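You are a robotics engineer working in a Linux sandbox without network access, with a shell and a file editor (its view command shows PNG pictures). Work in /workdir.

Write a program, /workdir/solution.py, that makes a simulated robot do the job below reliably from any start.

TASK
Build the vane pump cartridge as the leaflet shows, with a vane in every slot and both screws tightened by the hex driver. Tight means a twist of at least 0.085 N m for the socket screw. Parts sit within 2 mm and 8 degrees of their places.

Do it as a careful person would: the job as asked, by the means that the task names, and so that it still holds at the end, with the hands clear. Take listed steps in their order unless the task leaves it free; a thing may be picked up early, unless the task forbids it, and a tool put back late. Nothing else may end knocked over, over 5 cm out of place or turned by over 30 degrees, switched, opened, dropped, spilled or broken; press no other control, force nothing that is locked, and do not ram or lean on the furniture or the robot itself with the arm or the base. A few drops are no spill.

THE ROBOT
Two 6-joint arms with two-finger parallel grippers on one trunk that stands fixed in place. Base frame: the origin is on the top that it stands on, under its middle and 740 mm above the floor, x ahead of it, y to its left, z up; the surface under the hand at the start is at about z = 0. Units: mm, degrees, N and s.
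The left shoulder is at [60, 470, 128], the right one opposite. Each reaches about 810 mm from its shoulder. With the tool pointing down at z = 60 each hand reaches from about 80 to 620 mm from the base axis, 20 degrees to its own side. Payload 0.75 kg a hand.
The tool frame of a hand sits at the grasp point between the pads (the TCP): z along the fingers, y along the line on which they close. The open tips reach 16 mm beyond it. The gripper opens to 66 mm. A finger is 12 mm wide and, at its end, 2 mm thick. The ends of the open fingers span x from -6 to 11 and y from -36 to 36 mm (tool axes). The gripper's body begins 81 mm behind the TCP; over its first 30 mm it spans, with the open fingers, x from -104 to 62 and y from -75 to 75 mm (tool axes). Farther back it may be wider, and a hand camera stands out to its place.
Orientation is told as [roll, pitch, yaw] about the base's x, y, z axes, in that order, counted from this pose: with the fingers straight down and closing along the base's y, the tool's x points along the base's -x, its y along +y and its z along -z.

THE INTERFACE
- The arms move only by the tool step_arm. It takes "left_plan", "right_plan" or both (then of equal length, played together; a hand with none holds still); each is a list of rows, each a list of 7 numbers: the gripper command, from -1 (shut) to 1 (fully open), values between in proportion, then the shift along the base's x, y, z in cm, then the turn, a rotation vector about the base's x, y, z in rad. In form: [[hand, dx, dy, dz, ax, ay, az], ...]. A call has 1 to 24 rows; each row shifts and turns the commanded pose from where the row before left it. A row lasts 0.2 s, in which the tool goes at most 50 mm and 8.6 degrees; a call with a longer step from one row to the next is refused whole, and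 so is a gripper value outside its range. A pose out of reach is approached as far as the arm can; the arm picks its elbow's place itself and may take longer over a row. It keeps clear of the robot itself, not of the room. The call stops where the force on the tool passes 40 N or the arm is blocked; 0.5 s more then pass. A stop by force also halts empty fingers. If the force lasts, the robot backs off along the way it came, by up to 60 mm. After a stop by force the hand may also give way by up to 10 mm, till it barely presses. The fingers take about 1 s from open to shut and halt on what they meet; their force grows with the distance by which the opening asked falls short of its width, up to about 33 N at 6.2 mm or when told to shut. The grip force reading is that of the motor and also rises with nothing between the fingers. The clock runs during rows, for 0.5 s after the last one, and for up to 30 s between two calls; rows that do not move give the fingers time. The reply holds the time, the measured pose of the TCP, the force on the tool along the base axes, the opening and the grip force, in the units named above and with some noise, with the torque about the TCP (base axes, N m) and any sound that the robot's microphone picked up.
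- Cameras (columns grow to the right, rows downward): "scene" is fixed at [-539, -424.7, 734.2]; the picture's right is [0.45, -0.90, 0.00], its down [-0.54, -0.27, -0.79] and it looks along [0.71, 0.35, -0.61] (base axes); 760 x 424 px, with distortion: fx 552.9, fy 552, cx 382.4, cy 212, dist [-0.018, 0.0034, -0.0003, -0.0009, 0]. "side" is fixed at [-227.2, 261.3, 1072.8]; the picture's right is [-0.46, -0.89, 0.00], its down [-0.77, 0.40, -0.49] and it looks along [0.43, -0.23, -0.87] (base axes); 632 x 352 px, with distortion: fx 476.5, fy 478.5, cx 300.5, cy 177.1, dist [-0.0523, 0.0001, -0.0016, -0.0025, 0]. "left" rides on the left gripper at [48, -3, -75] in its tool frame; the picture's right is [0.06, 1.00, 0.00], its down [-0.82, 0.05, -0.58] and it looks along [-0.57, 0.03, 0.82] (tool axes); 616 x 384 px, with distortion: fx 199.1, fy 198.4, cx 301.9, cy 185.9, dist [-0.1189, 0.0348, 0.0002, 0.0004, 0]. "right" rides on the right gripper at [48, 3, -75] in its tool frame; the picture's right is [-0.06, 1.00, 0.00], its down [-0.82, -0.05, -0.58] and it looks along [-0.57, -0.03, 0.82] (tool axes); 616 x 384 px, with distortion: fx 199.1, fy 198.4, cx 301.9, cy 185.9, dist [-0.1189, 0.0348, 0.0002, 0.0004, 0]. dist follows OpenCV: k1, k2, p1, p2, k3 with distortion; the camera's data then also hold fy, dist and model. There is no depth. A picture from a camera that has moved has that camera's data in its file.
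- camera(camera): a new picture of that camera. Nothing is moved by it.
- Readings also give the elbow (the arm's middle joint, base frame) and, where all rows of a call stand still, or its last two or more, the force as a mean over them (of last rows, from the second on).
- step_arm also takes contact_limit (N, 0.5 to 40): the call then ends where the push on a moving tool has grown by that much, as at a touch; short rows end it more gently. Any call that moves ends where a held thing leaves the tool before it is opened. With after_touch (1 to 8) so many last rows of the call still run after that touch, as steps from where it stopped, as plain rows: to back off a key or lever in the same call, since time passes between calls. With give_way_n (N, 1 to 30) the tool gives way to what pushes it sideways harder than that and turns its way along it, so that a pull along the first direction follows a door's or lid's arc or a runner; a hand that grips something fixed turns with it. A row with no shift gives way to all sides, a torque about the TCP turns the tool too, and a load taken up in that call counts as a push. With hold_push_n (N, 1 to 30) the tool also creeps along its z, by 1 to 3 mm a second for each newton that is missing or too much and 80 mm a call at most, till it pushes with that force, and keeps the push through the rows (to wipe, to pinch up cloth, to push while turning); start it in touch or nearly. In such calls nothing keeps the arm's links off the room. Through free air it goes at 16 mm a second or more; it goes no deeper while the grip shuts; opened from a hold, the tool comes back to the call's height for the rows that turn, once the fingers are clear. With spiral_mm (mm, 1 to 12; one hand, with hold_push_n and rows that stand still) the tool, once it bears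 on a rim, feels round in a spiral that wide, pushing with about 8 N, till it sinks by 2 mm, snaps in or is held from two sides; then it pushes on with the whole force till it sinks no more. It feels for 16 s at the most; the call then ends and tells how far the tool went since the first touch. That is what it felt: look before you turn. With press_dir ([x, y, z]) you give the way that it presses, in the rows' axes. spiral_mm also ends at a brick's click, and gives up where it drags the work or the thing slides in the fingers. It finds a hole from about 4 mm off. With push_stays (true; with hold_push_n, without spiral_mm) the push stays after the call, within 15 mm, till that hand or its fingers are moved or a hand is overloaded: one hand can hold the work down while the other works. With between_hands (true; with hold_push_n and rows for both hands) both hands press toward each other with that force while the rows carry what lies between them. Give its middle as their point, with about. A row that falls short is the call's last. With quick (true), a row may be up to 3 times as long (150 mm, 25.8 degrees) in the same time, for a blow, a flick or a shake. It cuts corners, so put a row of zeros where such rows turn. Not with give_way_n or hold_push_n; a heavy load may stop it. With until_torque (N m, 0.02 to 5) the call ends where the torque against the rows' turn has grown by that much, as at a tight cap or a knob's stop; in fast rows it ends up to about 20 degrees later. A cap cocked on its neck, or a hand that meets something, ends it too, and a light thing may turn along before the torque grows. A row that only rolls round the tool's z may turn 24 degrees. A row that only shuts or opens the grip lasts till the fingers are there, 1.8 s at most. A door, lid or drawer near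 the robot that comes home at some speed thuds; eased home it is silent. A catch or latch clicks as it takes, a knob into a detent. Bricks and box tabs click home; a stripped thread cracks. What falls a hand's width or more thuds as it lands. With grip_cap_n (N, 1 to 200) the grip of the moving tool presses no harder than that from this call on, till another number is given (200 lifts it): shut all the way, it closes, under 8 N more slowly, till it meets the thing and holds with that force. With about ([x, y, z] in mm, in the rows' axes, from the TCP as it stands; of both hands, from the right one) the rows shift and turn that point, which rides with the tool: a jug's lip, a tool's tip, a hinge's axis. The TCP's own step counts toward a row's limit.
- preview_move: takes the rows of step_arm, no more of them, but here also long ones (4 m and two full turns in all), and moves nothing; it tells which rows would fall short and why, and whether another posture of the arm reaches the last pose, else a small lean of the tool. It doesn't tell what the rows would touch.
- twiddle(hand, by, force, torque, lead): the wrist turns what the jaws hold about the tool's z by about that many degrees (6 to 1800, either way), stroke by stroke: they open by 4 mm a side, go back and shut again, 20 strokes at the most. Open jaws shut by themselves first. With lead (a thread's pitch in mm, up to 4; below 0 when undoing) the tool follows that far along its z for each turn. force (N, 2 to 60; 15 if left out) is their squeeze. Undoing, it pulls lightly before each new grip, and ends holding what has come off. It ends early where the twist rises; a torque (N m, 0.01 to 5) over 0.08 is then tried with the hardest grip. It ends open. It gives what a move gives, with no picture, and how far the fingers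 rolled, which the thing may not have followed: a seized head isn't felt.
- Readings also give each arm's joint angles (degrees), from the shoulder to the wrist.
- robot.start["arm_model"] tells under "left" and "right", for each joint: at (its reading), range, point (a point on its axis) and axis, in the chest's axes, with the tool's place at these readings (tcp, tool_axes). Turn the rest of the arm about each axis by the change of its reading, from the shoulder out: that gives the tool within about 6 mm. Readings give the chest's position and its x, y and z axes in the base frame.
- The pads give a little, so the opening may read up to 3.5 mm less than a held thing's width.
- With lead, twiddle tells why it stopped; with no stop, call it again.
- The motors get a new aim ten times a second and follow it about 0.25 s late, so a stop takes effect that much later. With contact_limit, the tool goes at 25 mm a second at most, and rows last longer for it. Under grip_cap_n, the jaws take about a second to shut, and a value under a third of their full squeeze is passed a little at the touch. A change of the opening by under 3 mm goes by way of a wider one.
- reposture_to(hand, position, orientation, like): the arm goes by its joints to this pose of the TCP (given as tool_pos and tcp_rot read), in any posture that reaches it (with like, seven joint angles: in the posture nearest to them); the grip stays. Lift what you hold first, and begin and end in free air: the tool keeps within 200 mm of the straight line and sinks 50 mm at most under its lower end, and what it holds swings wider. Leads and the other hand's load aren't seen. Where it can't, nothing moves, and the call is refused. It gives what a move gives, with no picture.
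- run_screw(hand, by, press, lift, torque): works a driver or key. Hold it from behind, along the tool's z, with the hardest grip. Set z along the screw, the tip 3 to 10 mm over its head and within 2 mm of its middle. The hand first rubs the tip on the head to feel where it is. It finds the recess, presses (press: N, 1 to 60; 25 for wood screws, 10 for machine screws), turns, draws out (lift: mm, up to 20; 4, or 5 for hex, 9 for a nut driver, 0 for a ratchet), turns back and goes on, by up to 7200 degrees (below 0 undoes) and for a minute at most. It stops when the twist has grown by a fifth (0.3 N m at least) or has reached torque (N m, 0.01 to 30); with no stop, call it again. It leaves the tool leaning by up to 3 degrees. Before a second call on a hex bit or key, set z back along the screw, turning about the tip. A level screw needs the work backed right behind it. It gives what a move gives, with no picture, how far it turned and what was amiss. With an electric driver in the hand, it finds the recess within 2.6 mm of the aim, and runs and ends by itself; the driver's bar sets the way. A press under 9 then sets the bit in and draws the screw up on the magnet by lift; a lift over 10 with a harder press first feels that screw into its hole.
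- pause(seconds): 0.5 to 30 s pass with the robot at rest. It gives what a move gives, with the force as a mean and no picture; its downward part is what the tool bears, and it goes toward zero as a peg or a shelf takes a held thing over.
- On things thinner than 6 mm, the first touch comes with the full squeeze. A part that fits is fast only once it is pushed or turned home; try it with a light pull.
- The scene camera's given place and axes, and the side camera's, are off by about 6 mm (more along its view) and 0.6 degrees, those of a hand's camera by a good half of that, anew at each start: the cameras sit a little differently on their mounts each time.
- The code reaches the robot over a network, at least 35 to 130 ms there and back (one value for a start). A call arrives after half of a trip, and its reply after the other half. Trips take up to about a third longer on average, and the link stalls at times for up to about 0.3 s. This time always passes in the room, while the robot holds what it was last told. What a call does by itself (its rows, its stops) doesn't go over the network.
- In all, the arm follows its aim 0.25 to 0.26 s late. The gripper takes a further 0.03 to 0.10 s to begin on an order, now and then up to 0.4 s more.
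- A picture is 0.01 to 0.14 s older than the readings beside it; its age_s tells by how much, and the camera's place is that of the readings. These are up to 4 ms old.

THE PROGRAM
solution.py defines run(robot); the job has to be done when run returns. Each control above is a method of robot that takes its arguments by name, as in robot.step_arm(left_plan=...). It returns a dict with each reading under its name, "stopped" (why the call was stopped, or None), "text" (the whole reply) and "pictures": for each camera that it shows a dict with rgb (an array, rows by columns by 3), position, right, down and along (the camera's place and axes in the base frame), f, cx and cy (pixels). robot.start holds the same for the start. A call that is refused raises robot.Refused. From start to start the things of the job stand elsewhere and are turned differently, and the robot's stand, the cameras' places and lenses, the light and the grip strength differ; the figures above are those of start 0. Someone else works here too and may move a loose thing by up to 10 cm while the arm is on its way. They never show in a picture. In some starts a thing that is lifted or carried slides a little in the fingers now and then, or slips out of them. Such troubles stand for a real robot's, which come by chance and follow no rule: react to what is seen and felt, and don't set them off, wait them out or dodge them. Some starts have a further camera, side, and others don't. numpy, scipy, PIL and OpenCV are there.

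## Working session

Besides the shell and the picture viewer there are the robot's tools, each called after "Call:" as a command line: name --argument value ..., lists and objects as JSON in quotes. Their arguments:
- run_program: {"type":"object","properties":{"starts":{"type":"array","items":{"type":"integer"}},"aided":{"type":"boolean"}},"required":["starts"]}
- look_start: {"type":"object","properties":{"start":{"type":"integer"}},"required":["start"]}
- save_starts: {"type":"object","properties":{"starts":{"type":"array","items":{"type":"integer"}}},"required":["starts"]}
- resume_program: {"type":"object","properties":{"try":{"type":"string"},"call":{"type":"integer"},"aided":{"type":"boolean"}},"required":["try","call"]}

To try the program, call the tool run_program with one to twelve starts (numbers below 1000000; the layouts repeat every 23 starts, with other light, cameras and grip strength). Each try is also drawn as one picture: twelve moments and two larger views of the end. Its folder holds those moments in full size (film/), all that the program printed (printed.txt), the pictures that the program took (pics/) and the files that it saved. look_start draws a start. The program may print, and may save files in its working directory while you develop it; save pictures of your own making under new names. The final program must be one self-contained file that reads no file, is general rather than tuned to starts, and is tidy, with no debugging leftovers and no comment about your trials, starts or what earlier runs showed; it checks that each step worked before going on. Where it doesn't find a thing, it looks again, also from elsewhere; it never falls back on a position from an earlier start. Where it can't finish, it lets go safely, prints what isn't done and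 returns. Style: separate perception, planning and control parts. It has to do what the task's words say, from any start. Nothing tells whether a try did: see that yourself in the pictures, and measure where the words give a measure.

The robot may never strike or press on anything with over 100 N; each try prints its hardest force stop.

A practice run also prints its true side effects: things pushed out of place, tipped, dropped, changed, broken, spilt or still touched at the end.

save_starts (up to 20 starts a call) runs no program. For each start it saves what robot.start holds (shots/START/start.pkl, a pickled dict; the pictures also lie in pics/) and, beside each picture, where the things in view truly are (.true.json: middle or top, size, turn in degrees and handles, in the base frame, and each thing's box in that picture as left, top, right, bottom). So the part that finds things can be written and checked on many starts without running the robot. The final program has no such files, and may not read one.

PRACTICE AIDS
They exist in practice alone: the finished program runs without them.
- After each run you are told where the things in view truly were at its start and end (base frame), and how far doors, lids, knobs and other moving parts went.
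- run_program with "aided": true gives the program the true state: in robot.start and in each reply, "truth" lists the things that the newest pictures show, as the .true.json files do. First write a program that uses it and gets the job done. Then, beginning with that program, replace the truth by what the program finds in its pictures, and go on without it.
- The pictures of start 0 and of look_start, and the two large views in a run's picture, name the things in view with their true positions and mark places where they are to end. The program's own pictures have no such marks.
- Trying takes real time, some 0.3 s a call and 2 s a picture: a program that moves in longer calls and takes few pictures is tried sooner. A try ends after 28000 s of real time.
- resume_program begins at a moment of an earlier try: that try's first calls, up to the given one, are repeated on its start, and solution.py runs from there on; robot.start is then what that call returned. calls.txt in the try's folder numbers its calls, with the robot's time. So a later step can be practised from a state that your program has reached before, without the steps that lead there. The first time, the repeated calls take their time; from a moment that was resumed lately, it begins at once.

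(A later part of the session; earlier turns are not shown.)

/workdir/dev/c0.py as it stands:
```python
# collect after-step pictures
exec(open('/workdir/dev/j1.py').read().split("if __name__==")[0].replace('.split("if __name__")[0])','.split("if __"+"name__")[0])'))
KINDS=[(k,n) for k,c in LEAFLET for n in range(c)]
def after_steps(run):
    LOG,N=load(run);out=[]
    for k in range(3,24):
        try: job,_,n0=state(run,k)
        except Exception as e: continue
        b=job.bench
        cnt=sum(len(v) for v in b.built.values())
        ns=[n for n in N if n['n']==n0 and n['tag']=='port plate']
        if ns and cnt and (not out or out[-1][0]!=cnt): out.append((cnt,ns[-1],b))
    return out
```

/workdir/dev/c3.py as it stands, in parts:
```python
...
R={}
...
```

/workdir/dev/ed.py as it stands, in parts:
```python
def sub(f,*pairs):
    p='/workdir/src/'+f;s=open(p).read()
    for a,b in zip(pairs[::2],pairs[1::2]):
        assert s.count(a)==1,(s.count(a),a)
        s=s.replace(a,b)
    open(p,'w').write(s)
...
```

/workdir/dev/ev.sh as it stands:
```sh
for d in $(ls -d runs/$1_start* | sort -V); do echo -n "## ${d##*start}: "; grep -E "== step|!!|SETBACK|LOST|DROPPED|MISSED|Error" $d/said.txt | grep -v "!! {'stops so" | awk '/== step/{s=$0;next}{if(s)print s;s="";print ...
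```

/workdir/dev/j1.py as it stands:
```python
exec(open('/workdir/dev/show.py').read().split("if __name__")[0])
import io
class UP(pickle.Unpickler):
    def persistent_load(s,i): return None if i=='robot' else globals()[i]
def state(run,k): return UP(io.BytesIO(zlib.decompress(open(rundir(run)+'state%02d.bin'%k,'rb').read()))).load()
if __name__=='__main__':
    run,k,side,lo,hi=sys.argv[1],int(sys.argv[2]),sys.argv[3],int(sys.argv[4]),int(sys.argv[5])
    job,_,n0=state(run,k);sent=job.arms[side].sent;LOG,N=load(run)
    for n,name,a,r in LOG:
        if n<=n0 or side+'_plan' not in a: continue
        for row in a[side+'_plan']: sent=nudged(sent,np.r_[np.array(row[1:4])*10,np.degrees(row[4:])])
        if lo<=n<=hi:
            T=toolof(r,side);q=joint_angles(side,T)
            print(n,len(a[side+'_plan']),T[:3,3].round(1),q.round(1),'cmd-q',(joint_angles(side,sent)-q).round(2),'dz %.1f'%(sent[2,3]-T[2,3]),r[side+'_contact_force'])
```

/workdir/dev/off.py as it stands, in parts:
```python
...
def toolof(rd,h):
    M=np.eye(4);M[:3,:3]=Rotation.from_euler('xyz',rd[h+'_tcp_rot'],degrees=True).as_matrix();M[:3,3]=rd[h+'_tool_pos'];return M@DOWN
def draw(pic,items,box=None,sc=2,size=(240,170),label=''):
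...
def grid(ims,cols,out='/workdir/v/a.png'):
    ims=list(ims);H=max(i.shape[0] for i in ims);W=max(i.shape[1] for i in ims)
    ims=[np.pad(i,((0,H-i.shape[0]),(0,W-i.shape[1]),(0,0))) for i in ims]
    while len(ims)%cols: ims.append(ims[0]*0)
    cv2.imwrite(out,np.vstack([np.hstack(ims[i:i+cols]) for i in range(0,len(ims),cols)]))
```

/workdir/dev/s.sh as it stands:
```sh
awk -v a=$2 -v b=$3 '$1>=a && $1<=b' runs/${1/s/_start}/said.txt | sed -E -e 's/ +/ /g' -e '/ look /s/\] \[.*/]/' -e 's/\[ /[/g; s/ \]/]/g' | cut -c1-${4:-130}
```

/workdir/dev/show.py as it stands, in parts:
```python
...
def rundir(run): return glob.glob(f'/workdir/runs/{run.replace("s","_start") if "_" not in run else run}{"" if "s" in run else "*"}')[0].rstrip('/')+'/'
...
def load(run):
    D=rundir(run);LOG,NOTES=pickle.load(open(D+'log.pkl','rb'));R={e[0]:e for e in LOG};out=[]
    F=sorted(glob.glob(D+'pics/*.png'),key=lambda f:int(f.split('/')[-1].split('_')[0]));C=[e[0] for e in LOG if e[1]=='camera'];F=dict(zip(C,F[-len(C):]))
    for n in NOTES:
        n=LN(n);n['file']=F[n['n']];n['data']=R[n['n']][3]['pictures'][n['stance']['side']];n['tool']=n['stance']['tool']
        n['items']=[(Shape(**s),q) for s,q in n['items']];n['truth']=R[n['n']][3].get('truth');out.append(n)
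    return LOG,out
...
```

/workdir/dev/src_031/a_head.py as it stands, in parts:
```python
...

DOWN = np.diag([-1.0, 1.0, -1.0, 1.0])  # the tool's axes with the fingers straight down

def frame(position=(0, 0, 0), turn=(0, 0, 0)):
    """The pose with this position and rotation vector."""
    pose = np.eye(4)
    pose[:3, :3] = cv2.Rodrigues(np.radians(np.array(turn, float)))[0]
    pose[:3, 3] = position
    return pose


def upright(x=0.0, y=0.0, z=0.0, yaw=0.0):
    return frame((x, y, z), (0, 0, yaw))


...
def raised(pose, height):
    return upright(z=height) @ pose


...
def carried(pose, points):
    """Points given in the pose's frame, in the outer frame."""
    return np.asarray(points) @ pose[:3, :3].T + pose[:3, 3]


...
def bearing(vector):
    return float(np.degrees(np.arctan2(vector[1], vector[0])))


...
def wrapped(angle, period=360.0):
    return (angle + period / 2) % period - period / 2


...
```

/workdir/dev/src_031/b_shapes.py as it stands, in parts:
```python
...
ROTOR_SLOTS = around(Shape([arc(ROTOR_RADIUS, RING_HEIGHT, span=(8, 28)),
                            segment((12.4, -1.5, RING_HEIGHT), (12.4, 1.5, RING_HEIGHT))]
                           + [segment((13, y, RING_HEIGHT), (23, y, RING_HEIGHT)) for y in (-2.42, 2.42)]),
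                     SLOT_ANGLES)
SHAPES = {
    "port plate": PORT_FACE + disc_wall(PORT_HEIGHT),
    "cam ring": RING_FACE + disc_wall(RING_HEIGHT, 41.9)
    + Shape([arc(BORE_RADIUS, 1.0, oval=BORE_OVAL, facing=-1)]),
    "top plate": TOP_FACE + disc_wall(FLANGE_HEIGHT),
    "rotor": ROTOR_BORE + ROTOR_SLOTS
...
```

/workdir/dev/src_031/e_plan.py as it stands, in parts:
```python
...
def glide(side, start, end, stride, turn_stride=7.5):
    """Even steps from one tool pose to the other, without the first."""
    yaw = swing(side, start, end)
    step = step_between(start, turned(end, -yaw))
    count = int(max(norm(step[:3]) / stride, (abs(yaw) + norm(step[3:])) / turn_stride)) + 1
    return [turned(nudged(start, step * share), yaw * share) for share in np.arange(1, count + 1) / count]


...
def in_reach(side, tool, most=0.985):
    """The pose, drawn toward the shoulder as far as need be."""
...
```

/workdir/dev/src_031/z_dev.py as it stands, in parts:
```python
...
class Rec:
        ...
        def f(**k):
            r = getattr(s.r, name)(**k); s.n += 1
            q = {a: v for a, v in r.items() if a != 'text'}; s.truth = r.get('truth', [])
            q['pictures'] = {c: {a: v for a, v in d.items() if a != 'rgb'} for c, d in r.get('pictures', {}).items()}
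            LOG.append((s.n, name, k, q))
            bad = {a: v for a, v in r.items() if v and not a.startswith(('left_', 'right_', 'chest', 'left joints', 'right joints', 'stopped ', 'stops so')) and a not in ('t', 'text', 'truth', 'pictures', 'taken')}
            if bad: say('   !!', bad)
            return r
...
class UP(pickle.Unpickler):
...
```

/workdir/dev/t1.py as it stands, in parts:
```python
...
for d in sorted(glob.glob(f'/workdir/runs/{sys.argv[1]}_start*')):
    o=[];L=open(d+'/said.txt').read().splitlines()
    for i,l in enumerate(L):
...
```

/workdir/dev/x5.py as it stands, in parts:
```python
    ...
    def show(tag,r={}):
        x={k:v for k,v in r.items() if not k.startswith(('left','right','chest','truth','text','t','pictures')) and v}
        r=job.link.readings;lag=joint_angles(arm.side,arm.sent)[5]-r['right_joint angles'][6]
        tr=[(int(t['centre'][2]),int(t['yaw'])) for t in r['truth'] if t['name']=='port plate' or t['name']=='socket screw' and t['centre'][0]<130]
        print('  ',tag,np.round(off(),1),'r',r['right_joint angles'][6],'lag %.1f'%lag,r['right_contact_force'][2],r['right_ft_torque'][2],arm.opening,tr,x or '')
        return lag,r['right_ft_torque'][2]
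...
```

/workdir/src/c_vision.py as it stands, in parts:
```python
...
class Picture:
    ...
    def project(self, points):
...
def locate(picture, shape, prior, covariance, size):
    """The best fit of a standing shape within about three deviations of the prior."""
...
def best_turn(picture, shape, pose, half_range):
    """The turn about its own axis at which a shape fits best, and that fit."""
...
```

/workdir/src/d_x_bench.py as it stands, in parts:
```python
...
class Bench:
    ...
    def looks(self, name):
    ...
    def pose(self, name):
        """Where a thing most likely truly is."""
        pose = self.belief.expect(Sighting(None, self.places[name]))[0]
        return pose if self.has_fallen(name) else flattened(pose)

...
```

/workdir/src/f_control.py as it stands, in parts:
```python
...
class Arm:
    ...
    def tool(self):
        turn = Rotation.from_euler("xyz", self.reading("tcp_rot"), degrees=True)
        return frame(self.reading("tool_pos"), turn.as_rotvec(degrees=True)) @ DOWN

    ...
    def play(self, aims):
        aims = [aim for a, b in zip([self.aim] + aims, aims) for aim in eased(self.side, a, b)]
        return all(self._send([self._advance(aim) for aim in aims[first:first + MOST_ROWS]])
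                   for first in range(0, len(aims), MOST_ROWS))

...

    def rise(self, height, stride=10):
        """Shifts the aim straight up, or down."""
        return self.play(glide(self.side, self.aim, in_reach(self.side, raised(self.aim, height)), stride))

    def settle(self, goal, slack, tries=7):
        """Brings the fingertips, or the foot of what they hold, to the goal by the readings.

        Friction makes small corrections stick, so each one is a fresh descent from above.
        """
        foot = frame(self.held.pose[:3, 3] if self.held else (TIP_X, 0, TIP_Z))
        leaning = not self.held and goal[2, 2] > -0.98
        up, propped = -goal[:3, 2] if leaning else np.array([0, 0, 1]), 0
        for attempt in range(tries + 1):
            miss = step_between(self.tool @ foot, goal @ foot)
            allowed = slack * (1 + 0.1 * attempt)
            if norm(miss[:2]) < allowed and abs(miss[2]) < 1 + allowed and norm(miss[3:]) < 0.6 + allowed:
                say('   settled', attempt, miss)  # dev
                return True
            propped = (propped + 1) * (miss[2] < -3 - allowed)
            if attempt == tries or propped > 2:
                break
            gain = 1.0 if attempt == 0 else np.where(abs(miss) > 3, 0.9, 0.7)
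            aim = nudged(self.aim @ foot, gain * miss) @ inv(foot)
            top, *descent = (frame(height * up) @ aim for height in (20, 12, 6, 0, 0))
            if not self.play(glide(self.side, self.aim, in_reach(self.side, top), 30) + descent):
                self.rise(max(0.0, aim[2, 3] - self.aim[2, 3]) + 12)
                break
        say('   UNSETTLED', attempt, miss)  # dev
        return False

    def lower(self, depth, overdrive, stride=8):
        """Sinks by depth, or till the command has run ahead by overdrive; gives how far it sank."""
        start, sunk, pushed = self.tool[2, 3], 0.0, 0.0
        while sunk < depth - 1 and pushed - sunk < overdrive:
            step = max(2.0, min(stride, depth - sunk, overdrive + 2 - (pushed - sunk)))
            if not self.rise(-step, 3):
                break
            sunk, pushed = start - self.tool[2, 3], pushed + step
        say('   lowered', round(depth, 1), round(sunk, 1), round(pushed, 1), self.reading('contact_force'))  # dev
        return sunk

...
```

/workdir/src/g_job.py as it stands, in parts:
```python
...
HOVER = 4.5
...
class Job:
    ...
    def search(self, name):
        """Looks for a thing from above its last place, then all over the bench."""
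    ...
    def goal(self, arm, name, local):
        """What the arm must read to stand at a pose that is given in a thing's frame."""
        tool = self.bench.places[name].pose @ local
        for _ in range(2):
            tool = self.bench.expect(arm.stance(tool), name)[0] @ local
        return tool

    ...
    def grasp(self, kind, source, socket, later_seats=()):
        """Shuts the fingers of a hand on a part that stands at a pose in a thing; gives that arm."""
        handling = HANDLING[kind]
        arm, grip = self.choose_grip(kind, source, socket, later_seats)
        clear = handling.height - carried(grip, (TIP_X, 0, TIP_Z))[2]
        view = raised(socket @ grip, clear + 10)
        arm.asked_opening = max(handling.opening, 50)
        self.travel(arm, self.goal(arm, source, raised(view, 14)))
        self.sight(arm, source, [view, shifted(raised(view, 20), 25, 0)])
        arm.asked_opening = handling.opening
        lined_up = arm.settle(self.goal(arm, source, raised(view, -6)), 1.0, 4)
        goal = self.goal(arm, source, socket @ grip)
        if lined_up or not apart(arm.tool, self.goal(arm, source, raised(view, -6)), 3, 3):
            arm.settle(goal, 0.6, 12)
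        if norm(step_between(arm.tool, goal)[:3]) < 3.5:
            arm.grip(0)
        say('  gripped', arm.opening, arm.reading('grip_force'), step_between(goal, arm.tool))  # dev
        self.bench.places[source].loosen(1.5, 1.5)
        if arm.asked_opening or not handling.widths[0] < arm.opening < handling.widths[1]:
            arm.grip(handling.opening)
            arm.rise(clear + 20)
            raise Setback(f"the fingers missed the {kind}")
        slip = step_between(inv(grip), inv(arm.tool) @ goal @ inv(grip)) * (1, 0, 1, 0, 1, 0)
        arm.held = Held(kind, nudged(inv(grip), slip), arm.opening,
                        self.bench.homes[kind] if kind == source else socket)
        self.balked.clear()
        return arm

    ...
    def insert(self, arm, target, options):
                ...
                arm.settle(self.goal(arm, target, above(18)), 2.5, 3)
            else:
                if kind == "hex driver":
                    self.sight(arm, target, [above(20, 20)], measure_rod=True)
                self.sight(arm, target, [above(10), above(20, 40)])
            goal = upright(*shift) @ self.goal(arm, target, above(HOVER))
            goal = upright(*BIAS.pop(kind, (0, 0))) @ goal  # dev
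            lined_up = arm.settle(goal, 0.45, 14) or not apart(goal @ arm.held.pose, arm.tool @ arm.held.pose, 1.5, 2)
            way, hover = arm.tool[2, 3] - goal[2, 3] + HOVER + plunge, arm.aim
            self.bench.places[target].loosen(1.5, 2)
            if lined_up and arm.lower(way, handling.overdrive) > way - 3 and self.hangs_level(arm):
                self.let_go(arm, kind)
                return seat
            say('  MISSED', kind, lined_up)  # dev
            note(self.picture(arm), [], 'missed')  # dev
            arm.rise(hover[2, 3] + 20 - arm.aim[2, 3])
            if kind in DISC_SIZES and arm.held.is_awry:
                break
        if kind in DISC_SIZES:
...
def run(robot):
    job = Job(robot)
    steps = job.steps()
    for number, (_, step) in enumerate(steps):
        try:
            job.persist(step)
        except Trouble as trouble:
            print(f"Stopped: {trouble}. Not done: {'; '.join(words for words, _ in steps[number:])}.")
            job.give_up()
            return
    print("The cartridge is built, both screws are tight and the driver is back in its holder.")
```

View /workdir/v/a.png

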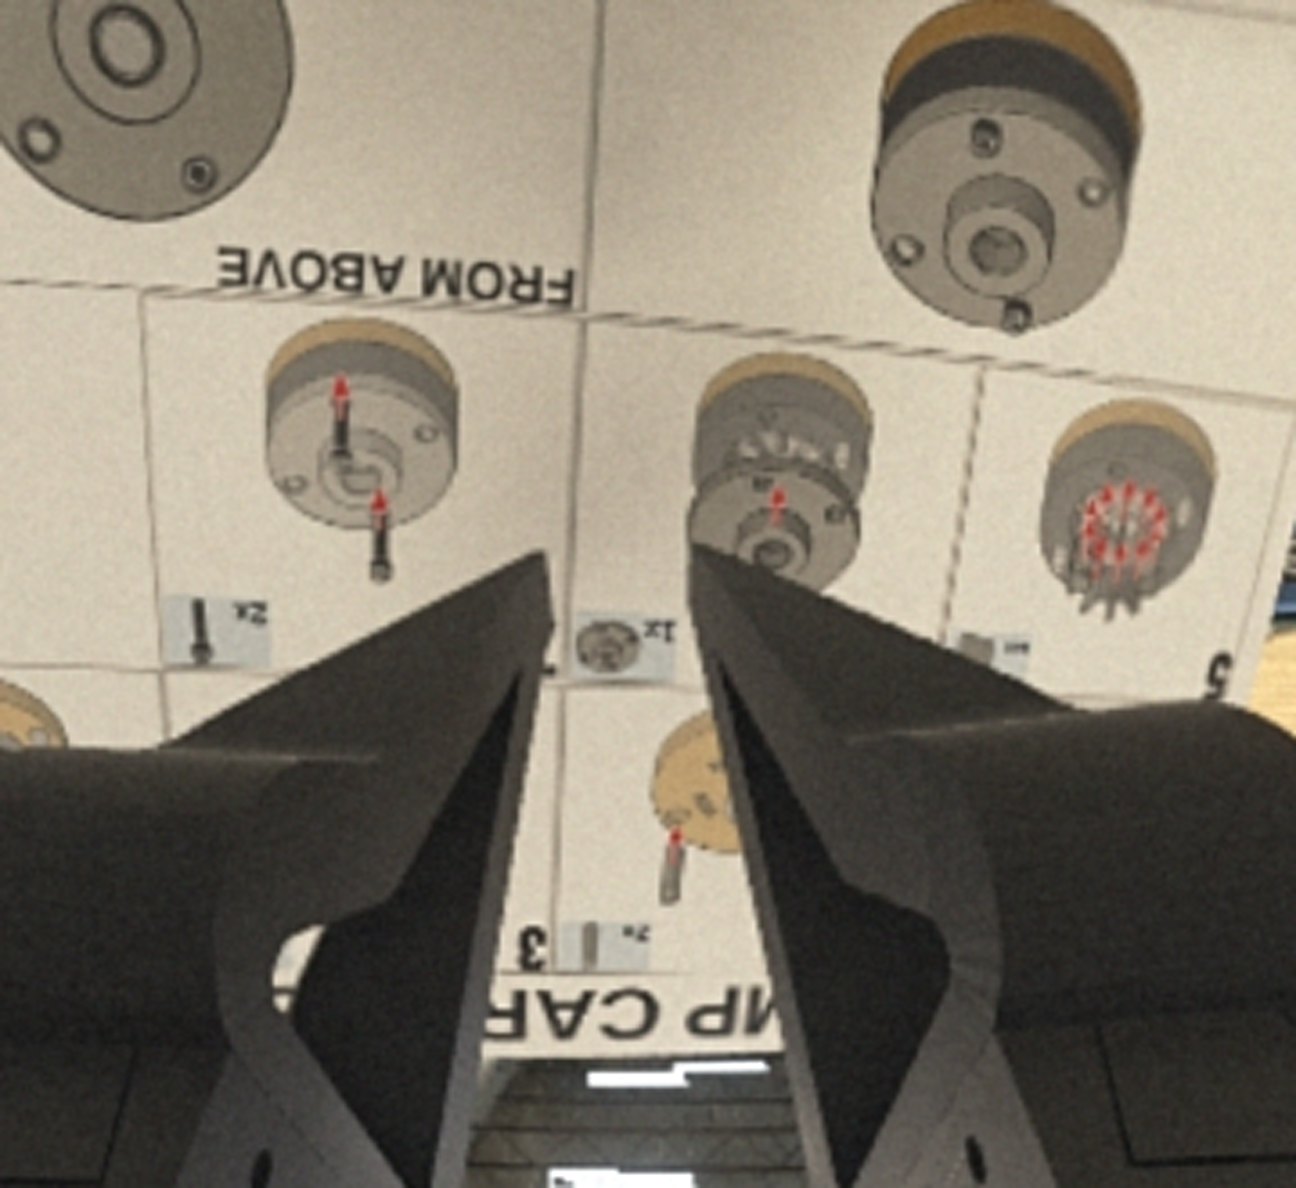

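```bash
cd /workdir && bash dev/s.sh 032s30 28 52 150; cat dev/m1.py; bash dev/s.sh 032s37 345 420 120 | grep -v "settled [0-2] "
```

```text
 32 find screw block 0.77 (221, 235, array([263.29, -168.48, 4.59]), array([-0.04, 0.]), -107)
 32 look screw block 223 245 [5.76 -4.43 -2.53 -1.07 -1.04 0.83]
 32 look screw block 240 308 [7.06 1.95 -0.92 -0.05 -0.12 -0.13]
 32 find vane block 0.82 (254, 258, array([107.65, -209.3 , 0.33]), array([-0.01, 0.01]), 107)
 32 look vane block 137 155 [-2.2 1.07 0.71 0.02 0.21 -0.02]
 32 look vane block 185 185 [-0.06 -0.06 1.53 -0.05 0.3 0.]
 32 find port plate 0.84 (274, 279, array([139.65, 4.46, -3.04]), array([-0. , 0.01]), 82)
 32 look port plate 243 285 [0.53 -0.29 -1.52 0.29 0.04 -0.03]
 32 look port plate 249 287 [1.59 0. -0.32 0.02 -0.2 -0.28]
 32 look port plate 270 281 [-1.45 0. -0.31 0.45 0.33 -0.19]
 32 find cam ring 0.75 (280, 329, array([-11.42, 265.42, -7.88]), array([-0.03, 0.01]), 129)
 32 look cam ring 181 214 [-0.7 -0.49 -0.61 -0.12 0.24 -0.09]
 32 find rotor 0.79 (186, 189, array([191.91, 346.26, -11.55]), array([-0.02, -0.01]), 3)
 32 look rotor 191 202 [0.98 0.35 -2.26 -0.36 0.39 -0.02]
 32 find top plate 0.75 (240, 275, array([128.64, 149.6 , -5.4]), array([-0.04, -0.01]), 70)
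 32 look top plate 205 273 [2.75 -2.55 1.44 -0.08 -0.38 -0.16]
 32 look top plate 210 281 [-0.11 -0.03 -0. 0.03 -0.01 -0.26]
 32 look top plate 100 137 [0.28 -0.07 -1.11 -0. 0.07 0.14]
 32 look top plate 221 283 [0.03 0. 0.59 0.06 -0.25 -0.06]
 32 == step 2 stand the port plate in reach t 46.4
 32 spot [138.62 8.61] [138.62 8.61]
 32 == step 3 fit pin 1 of 2 t 46.4
 32 TAKE pin right 9 2
 33 settled 0 [2.07 0.2 1.66 0.85 -0.49 -0.43]
 34 look screw block 248 279 [-1.9 1.25 1.34 -0.58 0.65 0.47]
 36 settled 2 [-1.54 0.52 1.23 -0.04 -0.14 0.13]
 37 look screw block 201 230 [0.02 -0.1 -0.04 -0.01 0.05 0.01]
 41 UNSETTLED 4 [-2.76 -1.41 -2.35 -0.3 0.07 -0.15]
 41 gripped 22.1 0.0 [2.74 1.28 20.44 0.31 -0.1 0.09]
 43 SETBACK the fingers missed the pin
 43 TAKE pin right 10 1
 45 settled 1 [1.22 -1.21 0.31 -0.26 0.08 0.05]
 46 look screw block 101 104 [-0.32 0.48 -0.72 0.31 -0.17 -0.07]
 47 settled 1 [0.73 0.6 -2.04 0.17 -0.03 -0.09]
 49 settled 2 [-0.39 -0.54 1.06 -0.05 0.04 -0.14]
 50 gripped 6.5 32.9 [0.38 0.41 -1.16 0.05 -0.04 0.14]
 51 INSERT pin 2
src=open('/workdir/dev/show.py').read().split("if __name__")[0];exec(src)
ims=[]
for run in ('027s2','027s20','027s21','027s3'):
    LOG,N=load(run)
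    for n in N:
        if n['tag']=='missed' and n['held'] and n['held']['name']=='vane':
            ims.append(draw(n['pic'],[],(260,105,350,195),3.5,label=run+' '+str(n['n'])))
grid(ims,4)
 345 look vane block 155 160 [-0.73 -2.75 0.47 -0.31 0.23 -0.22]
 349 settled 3 [0.05 0.54 -0.46 -0.08 -0.11 -0.09]
 350 gripped 1.9 24.8 [-0.12 -0.96 -0.55 -0.09 0.22 0.1]
 351 INSERT vane 6
 354 look port plate 115 160 [1.06 -0.13 0.6 0.04 -0.29 0.03]
 354 spin 0.6 24 32
 360 settled 6 [-0.16 0.04 0.95 0.04 0.06 -0.27]
 362 lowered 13.5 3.9 9.7 [1.5, 7.2, 12.8]
 362 MISSED vane True
 366 look port plate 128 164 [0.08 0.21 -0.01 -0.16 -0.19 0.08]
 366 spin 0.7 20 38
 375 settled 9 [-0.55 0.41 0.22 -0.15 -0.01 -0.08]
 377 lowered 14.3 4.6 10.5 [0.6, 2.7, 12.2]
 377 MISSED vane True
 381 look port plate 125 164 [0.05 -0.19 -0.07 -0.28 -0.06 -0.12]
 381 spin 0.7 20 31
 395 UNSETTLED 14 [0.16 1.7 2.27 0.34 0.04 0.02]
 395 MISSED vane False
 399 look port plate 129 163 [0.07 -0.04 -0.01 -0.25 -0.05 -0.11]
 399 spin 0.5 19 34
 404 settled 5 [0.51 -0.23 1.07 -0.02 0.14 0.13]
 406 lowered 13.4 4.0 9.7 [-0.5, -1.5, 11.8]
 406 MISSED vane True
 410 look port plate 113 162 [-0.05 0.1 0.05 -0.06 -0.1 0.13]
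 410 spin 1.0 19 29
 417 settled 7 [-0.41 0.04 0.08 -0.09 0.04 -0.03]
 420 lowered 14.4 14.5 14.4 [0.9, 2.1, 4.5]
```

```bash
cd /workdir && cat > dev/m1.py <<'E'
src=open('/workdir/dev/show.py').read().split("if __name__")[0];exec(src)
ims=[]
for run in sys.argv[1].split(','):
    LOG,N=load(run)
    for n in N:
        if n['tag']=='missed' and n['held'] and n['held']['name']=='vane':
            ims.append(draw(n['pic'],[(SHAPES['vane'],n['tool']@n['held']['pose'])] if len(sys.argv)>2 else [],(265,115,345,195),4,label=run+' '+str(n['n'])))
grid(ims[:20],5)
E
python3 dev/m1.py 032s37,032s23,032s29,032s31,032s32,031s34,031s38,031s40
```

```text
(no output)
```

View /workdir/v/a.png

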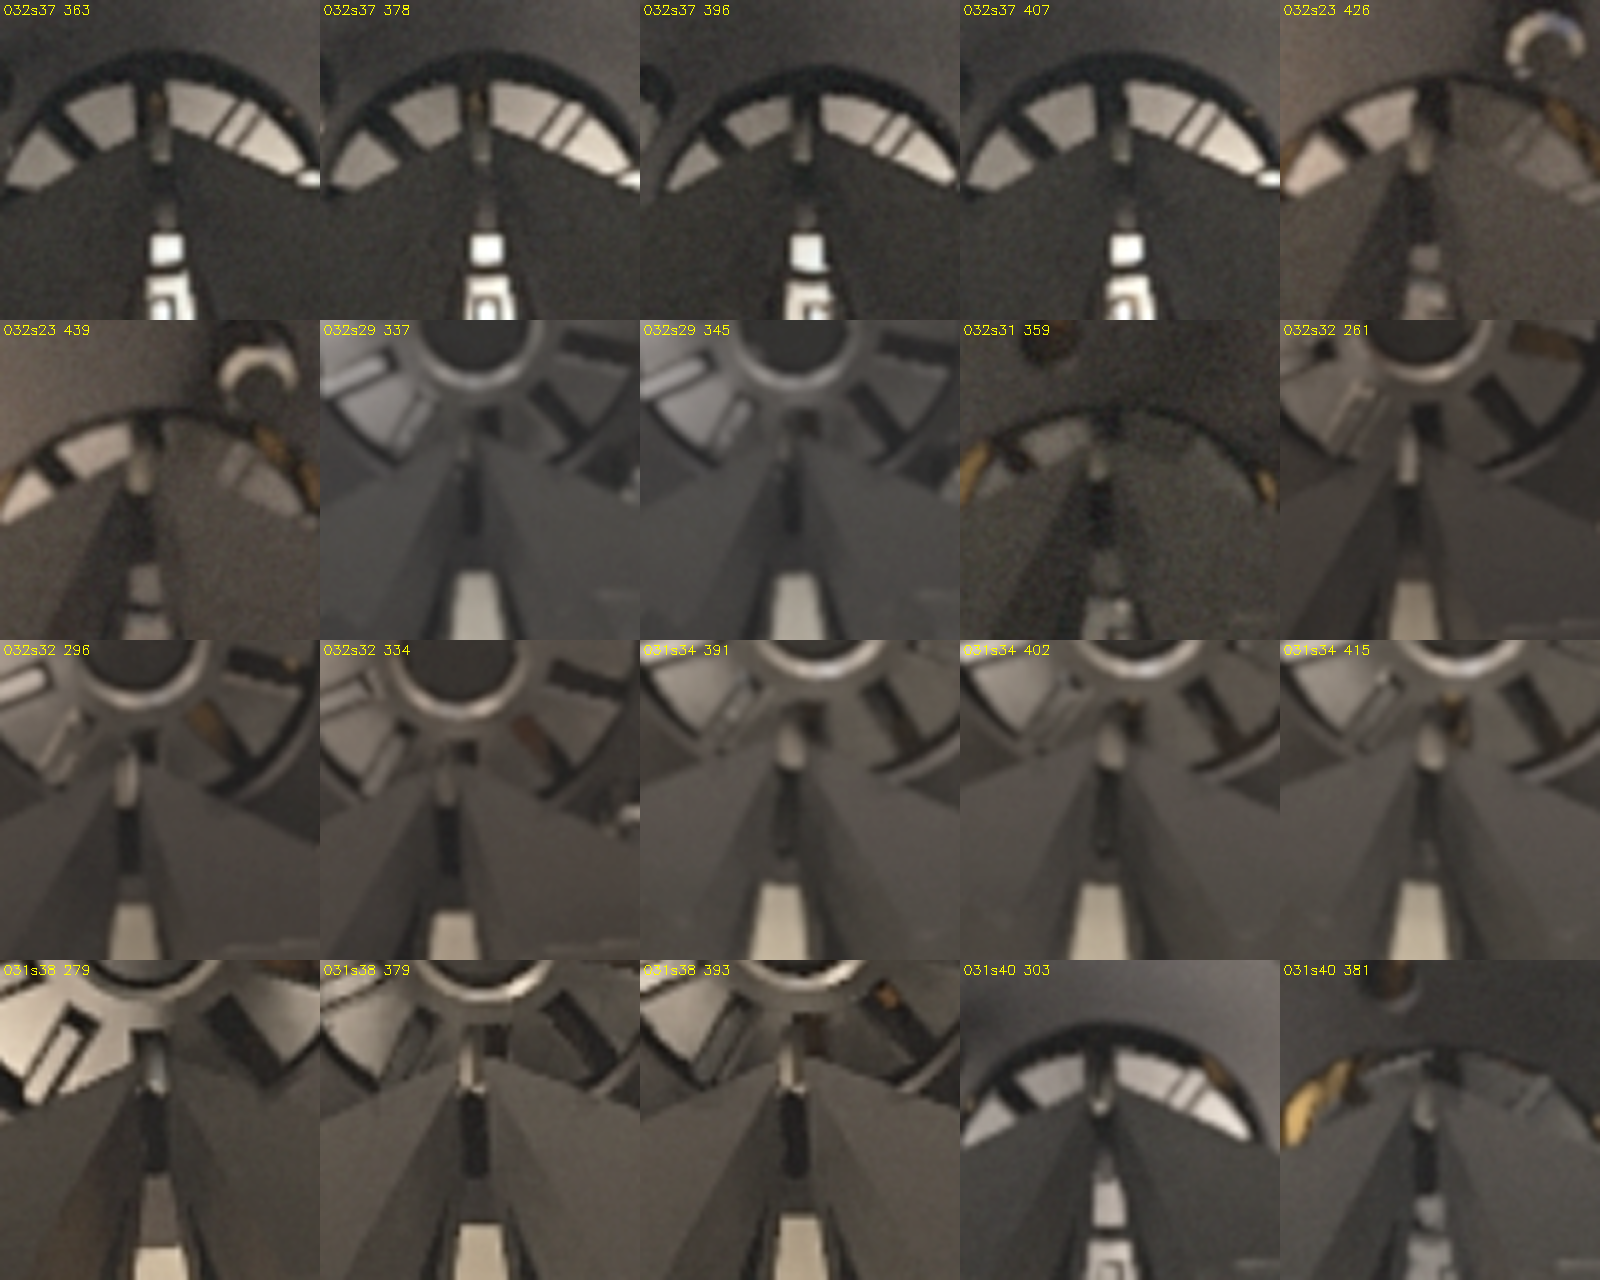

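```bash
cd /workdir && cat > dev/m6.py <<'E'
exec(open('/workdir/dev/c0.py').read());VERB=0
import re
OK=[]
for run in sys.argv[1].split(','):
    LOG,N=load(run);R={e[0]:e for e in LOG};L=open(rundir(run)+'said.txt').read().splitlines();st=0
    for i,l in enumerate(L):
        m=re.search(r'== step (\d+)',l)
        if m: st=int(m[1])
        if 7<=st<=16 and 'lowered' in l and 'ettled' in L[i-1].lower():
            n0,n1=int(L[i-1].split()[0]),int(l.split()[0]);miss='MISSED' in L[i+1]
            side='left' if 'left_plan' in R[n1][2] else 'right'
            T=[toolof(R[n][3],side)@frame((3.4,0,28)) for n in range(n0,n1+1)]
            e=np.array(re.search(r'\[(.*)\]',L[i-1])[1].split(),float);e=-T[0][:3,:3].T@e[:3]
            d=[(inv(T[0])@t)[:3,3] for t in T[1:]]
            if miss: print(run,n0,st,side[0],'yaw %4d'%(bearing(T[0][:,1])-90),'hover',e.round(1),'then',*[x.round(1) for x in d],'F',R[n0+1][3][side+'_contact_force'])
            else: OK.append(np.r_[e,d[0],d[-1]])
OK=np.array(OK);print(len(OK),OK.mean(0),OK.std(0))
E
python3 dev/m6.py 032s37,032s23,032s29,032s31,032s32,031s34,031s38,031s40
```

```text
032s37 360 12 r yaw   51 hover [-0.1 -0.2  0.9] then [-0.9  0.5  3.7] [-1.3  1.   4. ] F [0.7, 5.2, 10.0]
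032s37 375 12 r yaw   51 hover [-0.  -0.7  0.2] then [-0.9  0.4  4.5] [-1.2  0.7  4.7] F [0.1, 1.3, 7.1]
032s37 404 12 r yaw   50 hover [0.2 0.5 1.1] then [ 0.4 -0.7  3.7] [-0.6  0.1  4. ] F [-0.4, -5.2, 5.7]
032s23 423 14 r yaw -240 hover [-0.9 -0.2  1.1] then [-0.5 -0.6  3.5] [-0.5 -0.7  3.5] F [1.1, 6.4, 10.9]
032s23 436 14 r yaw -240 hover [-0.4 -0.  -0.6] then [-0.1 -0.5  5.5] [ 0.3 -0.1  6.5] F [0.5, 1.8, 5.4]
032s29 334 12 r yaw -143 hover [ 0.2  0.  -0.6] then [0.4 0.2 3.6] [ 1.3 -0.7  3.4] F [0.6, 0.8, 11.0]
032s29 342 12 r yaw -143 hover [0.4 0.2 0.2] then [ 1.4 -0.8  2.7] [ 1.8 -0.9  2.8] F [2.0, 4.3, 13.4]
032s31 356 15 r yaw -225 hover [-0.6 -0.1 -0.6] then [ 0.3 -0.2  5.8] [ 0.5 -0.6  6.3] F [0.3, 0.1, 5.1]
032s32 258 10 r yaw -207 hover [-0.3 -0.4  0.2] then [-0.1 -0.3  3.9] [-0.6 -1.4  4. ] F [1.3, 1.5, 6.6]
032s32 293 11 r yaw -172 hover [-0.2  0.4 -0.5] then [ 0.3 -1.2  4.8] [ 0.4 -1.5  4.9] F [1.1, 2.9, 9.3]
032s32 331 12 r yaw -136 hover [ 0.3 -0.4 -1.2] then [ 0.1 -0.2  5.6] [ 1.3 -1.2  5.8] F [1.0, 0.9, 6.6]
031s34 388 15 l yaw   17 hover [0.4 0.2 0.6] then [-0.1 -0.8  3.3] [-0.3 -2.5  3.2] F [2.7, -5.6, 10.1]
031s34 399 15 l yaw   17 hover [0.3 0.1 0.9] then [ 0.1 -1.   3.2] [-0.2 -2.   3.2] F [3.5, -9.2, 12.5]
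031s34 412 15 l yaw   17 hover [-0.1  0.2 -0.7] then [-0.2 -0.2  4.7] [-0.2 -2.   4.7] F [1.4, -2.3, 8.6]
031s38 275 9 r yaw -250 hover [0.4 0.9 3. ] then [ 0.  -0.3  3.9] [-1.  -1.1  6.6] [-0.5 -1.2  8.4] F [0.3, 0.5, 3.8]
031s38 376 12 r yaw -143 hover [ 0.1 -0.4  0.7] then [ 0.9 -0.4  3.5] [ 1.3 -1.   3.5] F [2.0, 5.1, 11.3]
031s38 390 12 r yaw -142 hover [-0.1 -0.7  0.6] then [-0.4  0.1  3.5] [ 0.2 -0.3  3.5] F [0.1, 1.6, 9.1]
031s40 300 12 r yaw   37 hover [-0.4 -0.3  0.2] then [-0.3 -0.1  5.8] [-0.4  0.2  6.1] F [0.5, 1.1, 6.8]
031s40 378 15 r yaw -213 hover [-0.  -0.4 -1.3] then [ 0.6 -0.5  6.4] [ 0.4 -1.9  6.9] F [0.8, 1.5, 4.3]
80 [ 0.01 -0.04 -0.09 -0.04  0.03  5.77 -0.05 -0.05 14.18] [0.38 0.32 0.85 0.53 0.52 0.83 0.75 0.73 0.91]
```

```bash
cd /workdir && cat > dev/m7.py <<'E'
exec(open('/workdir/dev/c0.py').read());VERB=0
ims=[]
for run in sys.argv[1].split(','):
    LOG,N=load(run);job,_,_=state(run,8);b=job.bench;sh=b.looks('port plate').shape;prev=None;A=[]
    for n in N:
        if n['held'] and n['held']['name']=='vane':
            p=n['pic'];T=n['tool']
            if n['tag']=='port plate':
                prev=n
                ys=np.arange(-6,6.01,.1);P=np.array([[(x,y,z) for y in ys] for x,z in [(8.9,z) for z in np.arange(30,8,-.25)]+[(x,8) for x in np.arange(8.9,-8,-.1)]])
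                A.append(cv2.remap(p.rgb,np.float32(p.project(carried(T,P))),None,cv2.INTER_CUBIC))
            elif n['tag']=='missed':
                e=prev['items'][0][1];f=locate(p,sh,e,np.diag([2,2,1,.5,.5,2])**2,42)
                s0=best_turn(prev['pic'],ROTOR_SLOTS,e@upright(z=14),18)[0];s1=best_turn(p,ROTOR_SLOTS,f.pose@upright(z=14),18)[0]
                v=T@n['held']['pose']
                def rel(pl,s):
                    q=(inv(pl)@v)[:3,3];a=wrapped(bearing(q)-s,36);slot=pl@upright(yaw=bearing(q)-a)@upright(18.9,0,q[2]);return (T[:3,:3].T@(v-slot)[:3,3])[:2].round(1)
                print(run,n['n'],'by old look',rel(e,s0),'by this picture',rel(f.pose,s1),'spin %.1f %.1f'%(s0,s1),'%.2f'%f.share)
    a=np.mean(A,0);a=np.uint8(np.clip(a*2,0,255))[...,::-1].copy();a[::6,60]=(0,0,255);ims.append(cv2.resize(a,None,fx=1.5,fy=1.5))
grid(ims,8)
E
python3 dev/m7.py 032s37,032s23,032s29,032s31,032s32,031s34,031s38,031s40
```

```text
032s37 363 by old look [-1.4  0.4] by this picture [-1.4  0.5] spin 0.4 1.1 0.74
032s37 378 by old look [-1.2 -0.5] by this picture [-1.3 -0.1] spin 0.9 1.5 0.78
032s37 396 by old look [ 1.9 -1.8] by this picture [ 1.6 -1.3] spin 0.7 2.0 0.74
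032s37 407 by old look [-1.1  0.1] by this picture [-1.2  1.4] spin 0.5 4.0 0.78
032s23 426 by old look [-1.9 -1.1] by this picture [-1.8 -1.4] spin -3.5 -3.5 0.65
032s23 439 by old look [-0.6 -1.1] by this picture [-0.7 -0.3] spin -6.3 -3.6 0.67
032s29 337 by old look [ 1.6 -1.5] by this picture [ 1.5 -2. ] spin 0.8 0.2 0.67
032s29 345 by old look [ 2.3 -0.9] by this picture [ 1.7 -1.4] spin -1.4 -1.3 0.69
032s31 359 by old look [-0.5 -0.9] by this picture [-1.  -1.2] spin 1.0 0.7 0.52
032s32 261 by old look [-0.3 -1.3] by this picture [ 0.1 -1.4] spin 0.7 0.9 0.72
032s32 296 by old look [ 0.1 -0.8] by this picture [ 0.4 -1.2] spin 0.1 1.2 0.70
032s32 334 by old look [ 1.5 -1.5] by this picture [ 1.9 -1.5] spin 0.6 0.7 0.75
031s34 391 by old look [ 0.2 -2.6] by this picture [ 0.5 -2.8] spin 10.2 12.6 0.72
031s34 402 by old look [ 0.2 -3.1] by this picture [ 0.4 -2.7] spin 13.0 12.1 0.71
031s34 415 by old look [-0.2 -2.2] by this picture [ 0.2 -3.2] spin 9.5 12.6 0.71
031s38 279 by old look [ 0.5 -0.4] by this picture [0.3 0.4] spin -1.0 -1.0 0.75
031s38 379 by old look [ 1.5 -1.7] by this picture [ 1.5 -2.4] spin 0.3 2.2 0.78
031s38 393 by old look [ 0.2 -2. ] by this picture [-0.  -2.1] spin 2.4 2.0 0.80
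031s40 303 by old look [-1.2 -0.4] by this picture [-0.3  1. ] spin 0.1 3.2 0.76
031s40 381 by old look [-0.1 -3.5] by this picture [-0.9 -2.3] spin -1.5 -0.2 0.56
```

View /workdir/v/a.png

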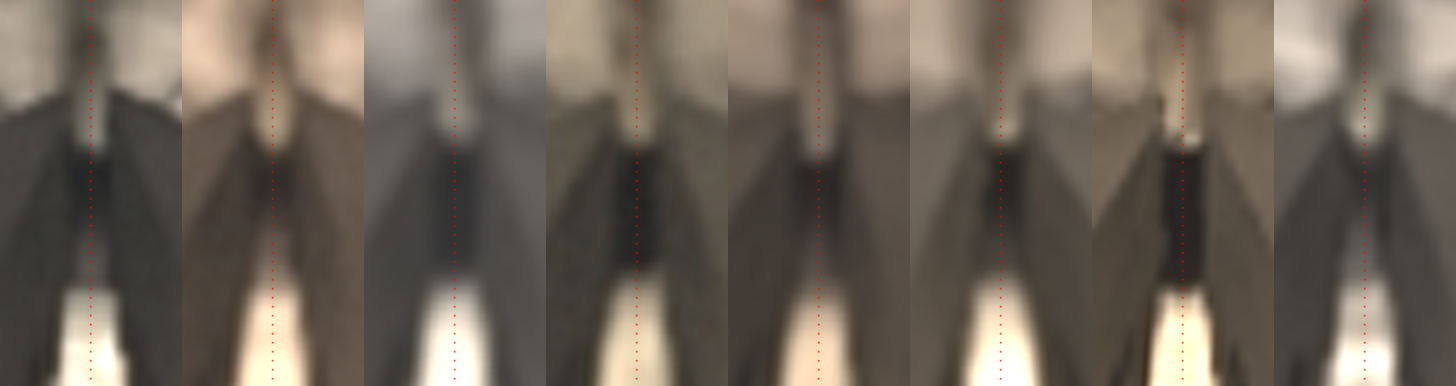

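```bash
cd /workdir && cat > dev/m8.py <<'E'
exec(open('/workdir/dev/c0.py').read());VERB=0
import re
OK=[];BAD=[]
for run in sys.argv[1].split(','):
    LOG,N=load(run);R={e[0]:e for e in LOG};L=open(rundir(run)+'said.txt').read().splitlines();st=0;S=[]
    for i,l in enumerate(L):
        m=re.search(r'== step (\d+)',l)
        if m: st=int(m[1])
        m=re.search(r'(\d+) +spin (\S+) (\d+) (\d+)',l)
        if m:
            tr={t['name']:t['yaw'] for t in R[int(m[1])][3]['truth']};good=int(m[3])/(int(m[4])+5)>.55
            if 'slotted rotor' in tr and 'port plate' in tr: ts=wrapped(tr['slotted rotor']-tr['port plate'],36)
            if good: spin=float(m[2]);S.append(spin-ts)
        if 7<=st<=16 and 'lowered' in l and 'ettled' in L[i-1].lower():
            n0,n1=int(L[i-1].split()[0]),int(l.split()[0]);miss='MISSED' in L[i+1]
            side='left' if 'left_plan' in R[n1][2] else 'right'
            prev=[n for n in N if n['n']<=n0 and n['tag']=='port plate'][-1];pl=prev['items'][0][1]
            T=toolof(R[n0][3],side);v=T@prev['held']['pose']
            q=(inv(pl)@v)[:3,3];a=wrapped(bearing(q)-ts,36);slot=pl@upright(yaw=bearing(q)-a)@upright(18.9,0,q[2]);e=(T[:3,:3].T@(v-slot)[:3,3])[:2]
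            row=np.r_[e,spin-ts,np.degrees((T[:3,:3].T@pl[:3,2])[:2]),np.degrees(T[2,:2])]
            (BAD if miss else OK).append(row)
            if miss: print(run,n0,row.round(1))
    print(run,'spin err',np.mean(S).round(1),np.std(S).round(1),np.abs(S).max().round(1))
for A in (OK,BAD): A=np.array(A);print(len(A),A.mean(0),A.std(0))
E
python3 dev/m8.py 032s37,032s23,032s29,032s31,032s32,031s34,031s38,031s40
```

```text
032s37 360 [-0.2 -0.4 -0.4  0.2  0.  -0.4  2.3]
032s37 375 [-0.1 -1.2 -0.4  0.   0.3 -0.5  2.4]
032s37 404 [-0.5  0.1 -0.3 -0.1  0.  -0.4  2.1]
032s37 spin err 0.2 0.5 1.2
032s23 423 [-1.3 -0.2  0.1 -0.1  0.   0.3  0.6]
032s23 436 [-0.9  0.1  0.3  0.1 -0.1  0.4  0.4]
032s23 spin err 0.0 0.8 1.7
032s29 334 [ 0.3 -0.2 -1.7  0.   0.1 -0.7 -2.5]
032s29 342 [ 0.5 -0.1 -0.5 -0.2  0.1 -0.9 -2.4]
032s29 spin err 0.5 0.6 1.3
032s31 356 [-1.  -0.3 -0.1  0.5  0.3 -1.1 -0.7]
032s31 spin err 0.6 0.5 1.6
032s32 258 [ 0.3 -0.4 -0.2 -0.   0.1  1.   0. ]
032s32 293 [-0.2  0.2 -0.6  0.  -0.4  0.8  0.2]
032s32 331 [ 0.2 -0.5 -0.3  0.  -0.1  0.6  0.4]
032s32 spin err 0.2 0.6 1.2
031s34 388 [ 0.4 -0.3 -1.6 -0.3  0.1  2.8 -0.1]
031s34 399 [ 0.4 -0.5 -1.6 -0.1  0.1  3.1 -0. ]
031s34 412 [ 0.1 -0.7 -1.6 -0.2  0.1  3.   0. ]
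031s34 spin err -0.3 0.6 1.9
031s38 275 [ 1.   0.4 -1.   0.2  0.3  0.2  2.1]
031s38 376 [ 0.2 -1.2 -2.8 -0.3  0.2 -1.8 -0.6]
031s38 390 [ 0.  -1.6 -0.9  0.1 -0.  -1.4 -0.9]
031s38 spin err -0.3 0.4 1.0
031s40 300 [-0.8 -0.3  0.3  0.2  0.3  3.7  4. ]
031s40 378 [-0.7 -0.8  0.6  0.5  0.1 -4.8  1.8]
031s40 spin err -0.0 0.7 1.9
80 [ 0.   -0.37 -0.02 -0.07 -0.02  0.12  0.52] [0.64 1.09 0.7  0.23 0.16 1.9  1.85]
19 [-0.12 -0.42 -0.67  0.03  0.08  0.21  0.48] [0.59 0.49 0.84 0.22 0.16 1.96 1.61]
```

```bash
cd /workdir && sed -i 's/print(len(A),A.mean(0),A.std(0))/print(len(A),np.percentile(A[:,1],(5,25,50,75,95)),np.percentile(A[:,0],(5,25,50,75,95)))/; s/            if miss: print(run,n0,row.round(1))//; s/    print(run,.spin err.*//' dev/m8.py && python3 dev/m8.py 032s37,032s23,032s29,032s31,032s32,031s34,031s38,031s40,032s24,032s25,032s28,032s30,032s33,032s40,032s41
```

```text
150 [-2.38 -0.54 -0.13  0.25  0.91] [-1.19 -0.41  0.07  0.49  1.01]
19 [-1.27 -0.61 -0.34 -0.15  0.18] [-1.02 -0.59  0.01  0.29  0.54]
```

```bash
cd /workdir && for d in runs/*; do [ -f $d/said.txt ] && grep -H -E "DROPPED|LOST|been moved" $d/said.txt | sed -E 's/, array.*//; s#runs/##; s#/said.txt##; s/ +/ /g' | head -2; done | tr '\n' ';'; ls runs | wc -l; du -sh runs; df -h /workdir | tail -1
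```

```text
022_start2: 110 DROPPED rotor;023_start0: 402 LOST port plate;023_start1: 321 LOST port plate;023_start10: 361 LOST port plate;023_start11: 127 SETBACK the cam ring has been moved;023_start11: 403 LOST port plate;023_start3: 107 DROPPED ('cam ring';023_start4: 405 LOST port plate;023_start5: 333 LOST port plate;023_start5: 340 SETBACK the port plate has been moved;023_start6: 94 LOST rotor;023_start7: 382 LOST port plate;023_start8: 376 LOST port plate;023_start9: 377 LOST port plate;027_start20: 47 DROPPED ('port plate';027_start21: 497 DROPPED ('top plate';027_start21: 561 DROPPED ('top plate';029_start16: 114 DROPPED ('rotor';029_start16: 161 DROPPED ('cam ring';030_start16: 426 SETBACK the port plate has been moved;030_start16: 438 SETBACK the port plate has been moved;031_start24: 388 DROPPED ('top plate';031_start35: 98 SETBACK the rotor has been moved;031_start36: 109 LOST rotor;031_start36: 463 DROPPED ('top plate';031_start37: 79 LOST port plate;031_start37: 89 LOST port plate;031_start41: 74 SETBACK the port plate has been moved;031_start41: 174 SETBACK the port plate has been moved;032_start25: 118 LOST rotor;032_start28: 110 LOST rotor;032_start29: 460 LOST top plate;032_start31: 403 LOST top plate;032_start37: 120 LOST rotor;85
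3.1G	runs
/dev/vda        252G  4.6G   77G   6% /
```

```bash
cd /workdir && cat > /tmp/e.py <<'E'
exec(open('/workdir/dev/ed.py').read())
sub('f_control.py','''    def rise(self, height, stride=10):
        """Shifts the aim straight up, or down."""
        return self.play(glide(self.side, self.aim, in_reach(self.side, raised(self.aim, height)), stride))
''','''    def rise(self, height, stride=10, up=UP):
        """Shifts the aim straight up, or down."""
        return self.play(glide(self.side, self.aim, in_reach(self.side, frame(height * up) @ self.aim), stride))
''','else np.array([0, 0, 1]), 0','else UP, 0',
'def lower(self, depth, overdrive, stride=8):','def lower(self, depth, overdrive, up=UP):',
'min(stride, depth - sunk,','min(8, depth - sunk,','self.rise(-step, 3)','self.rise(-step, 3, up)')
sub('a_head.py','DOWN = np.diag(','UP = np.array([0.0, 0.0, 1.0])\nDOWN = np.diag(')
sub('g_job.py','raised(view, -6)), 1.0, 4)','raised(view, -6)), 1.0)',
'''            way, hover = arm.tool[2, 3] - goal[2, 3] + HOVER + plunge, arm.aim
''','''            way, hover, up = arm.tool[2, 3] - goal[2, 3] + HOVER + plunge, arm.aim, (goal @ arm.held.pose)[:3, 2]
''','arm.lower(way, handling.overdrive) >','arm.lower(way, handling.overdrive, up) >',
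'        except Trouble as trouble:\n','        except (Trouble, np.linalg.LinAlgError) as trouble:\n')
E
python3 /tmp/e.py && python3 mk.py
```

```text
(no output)
```

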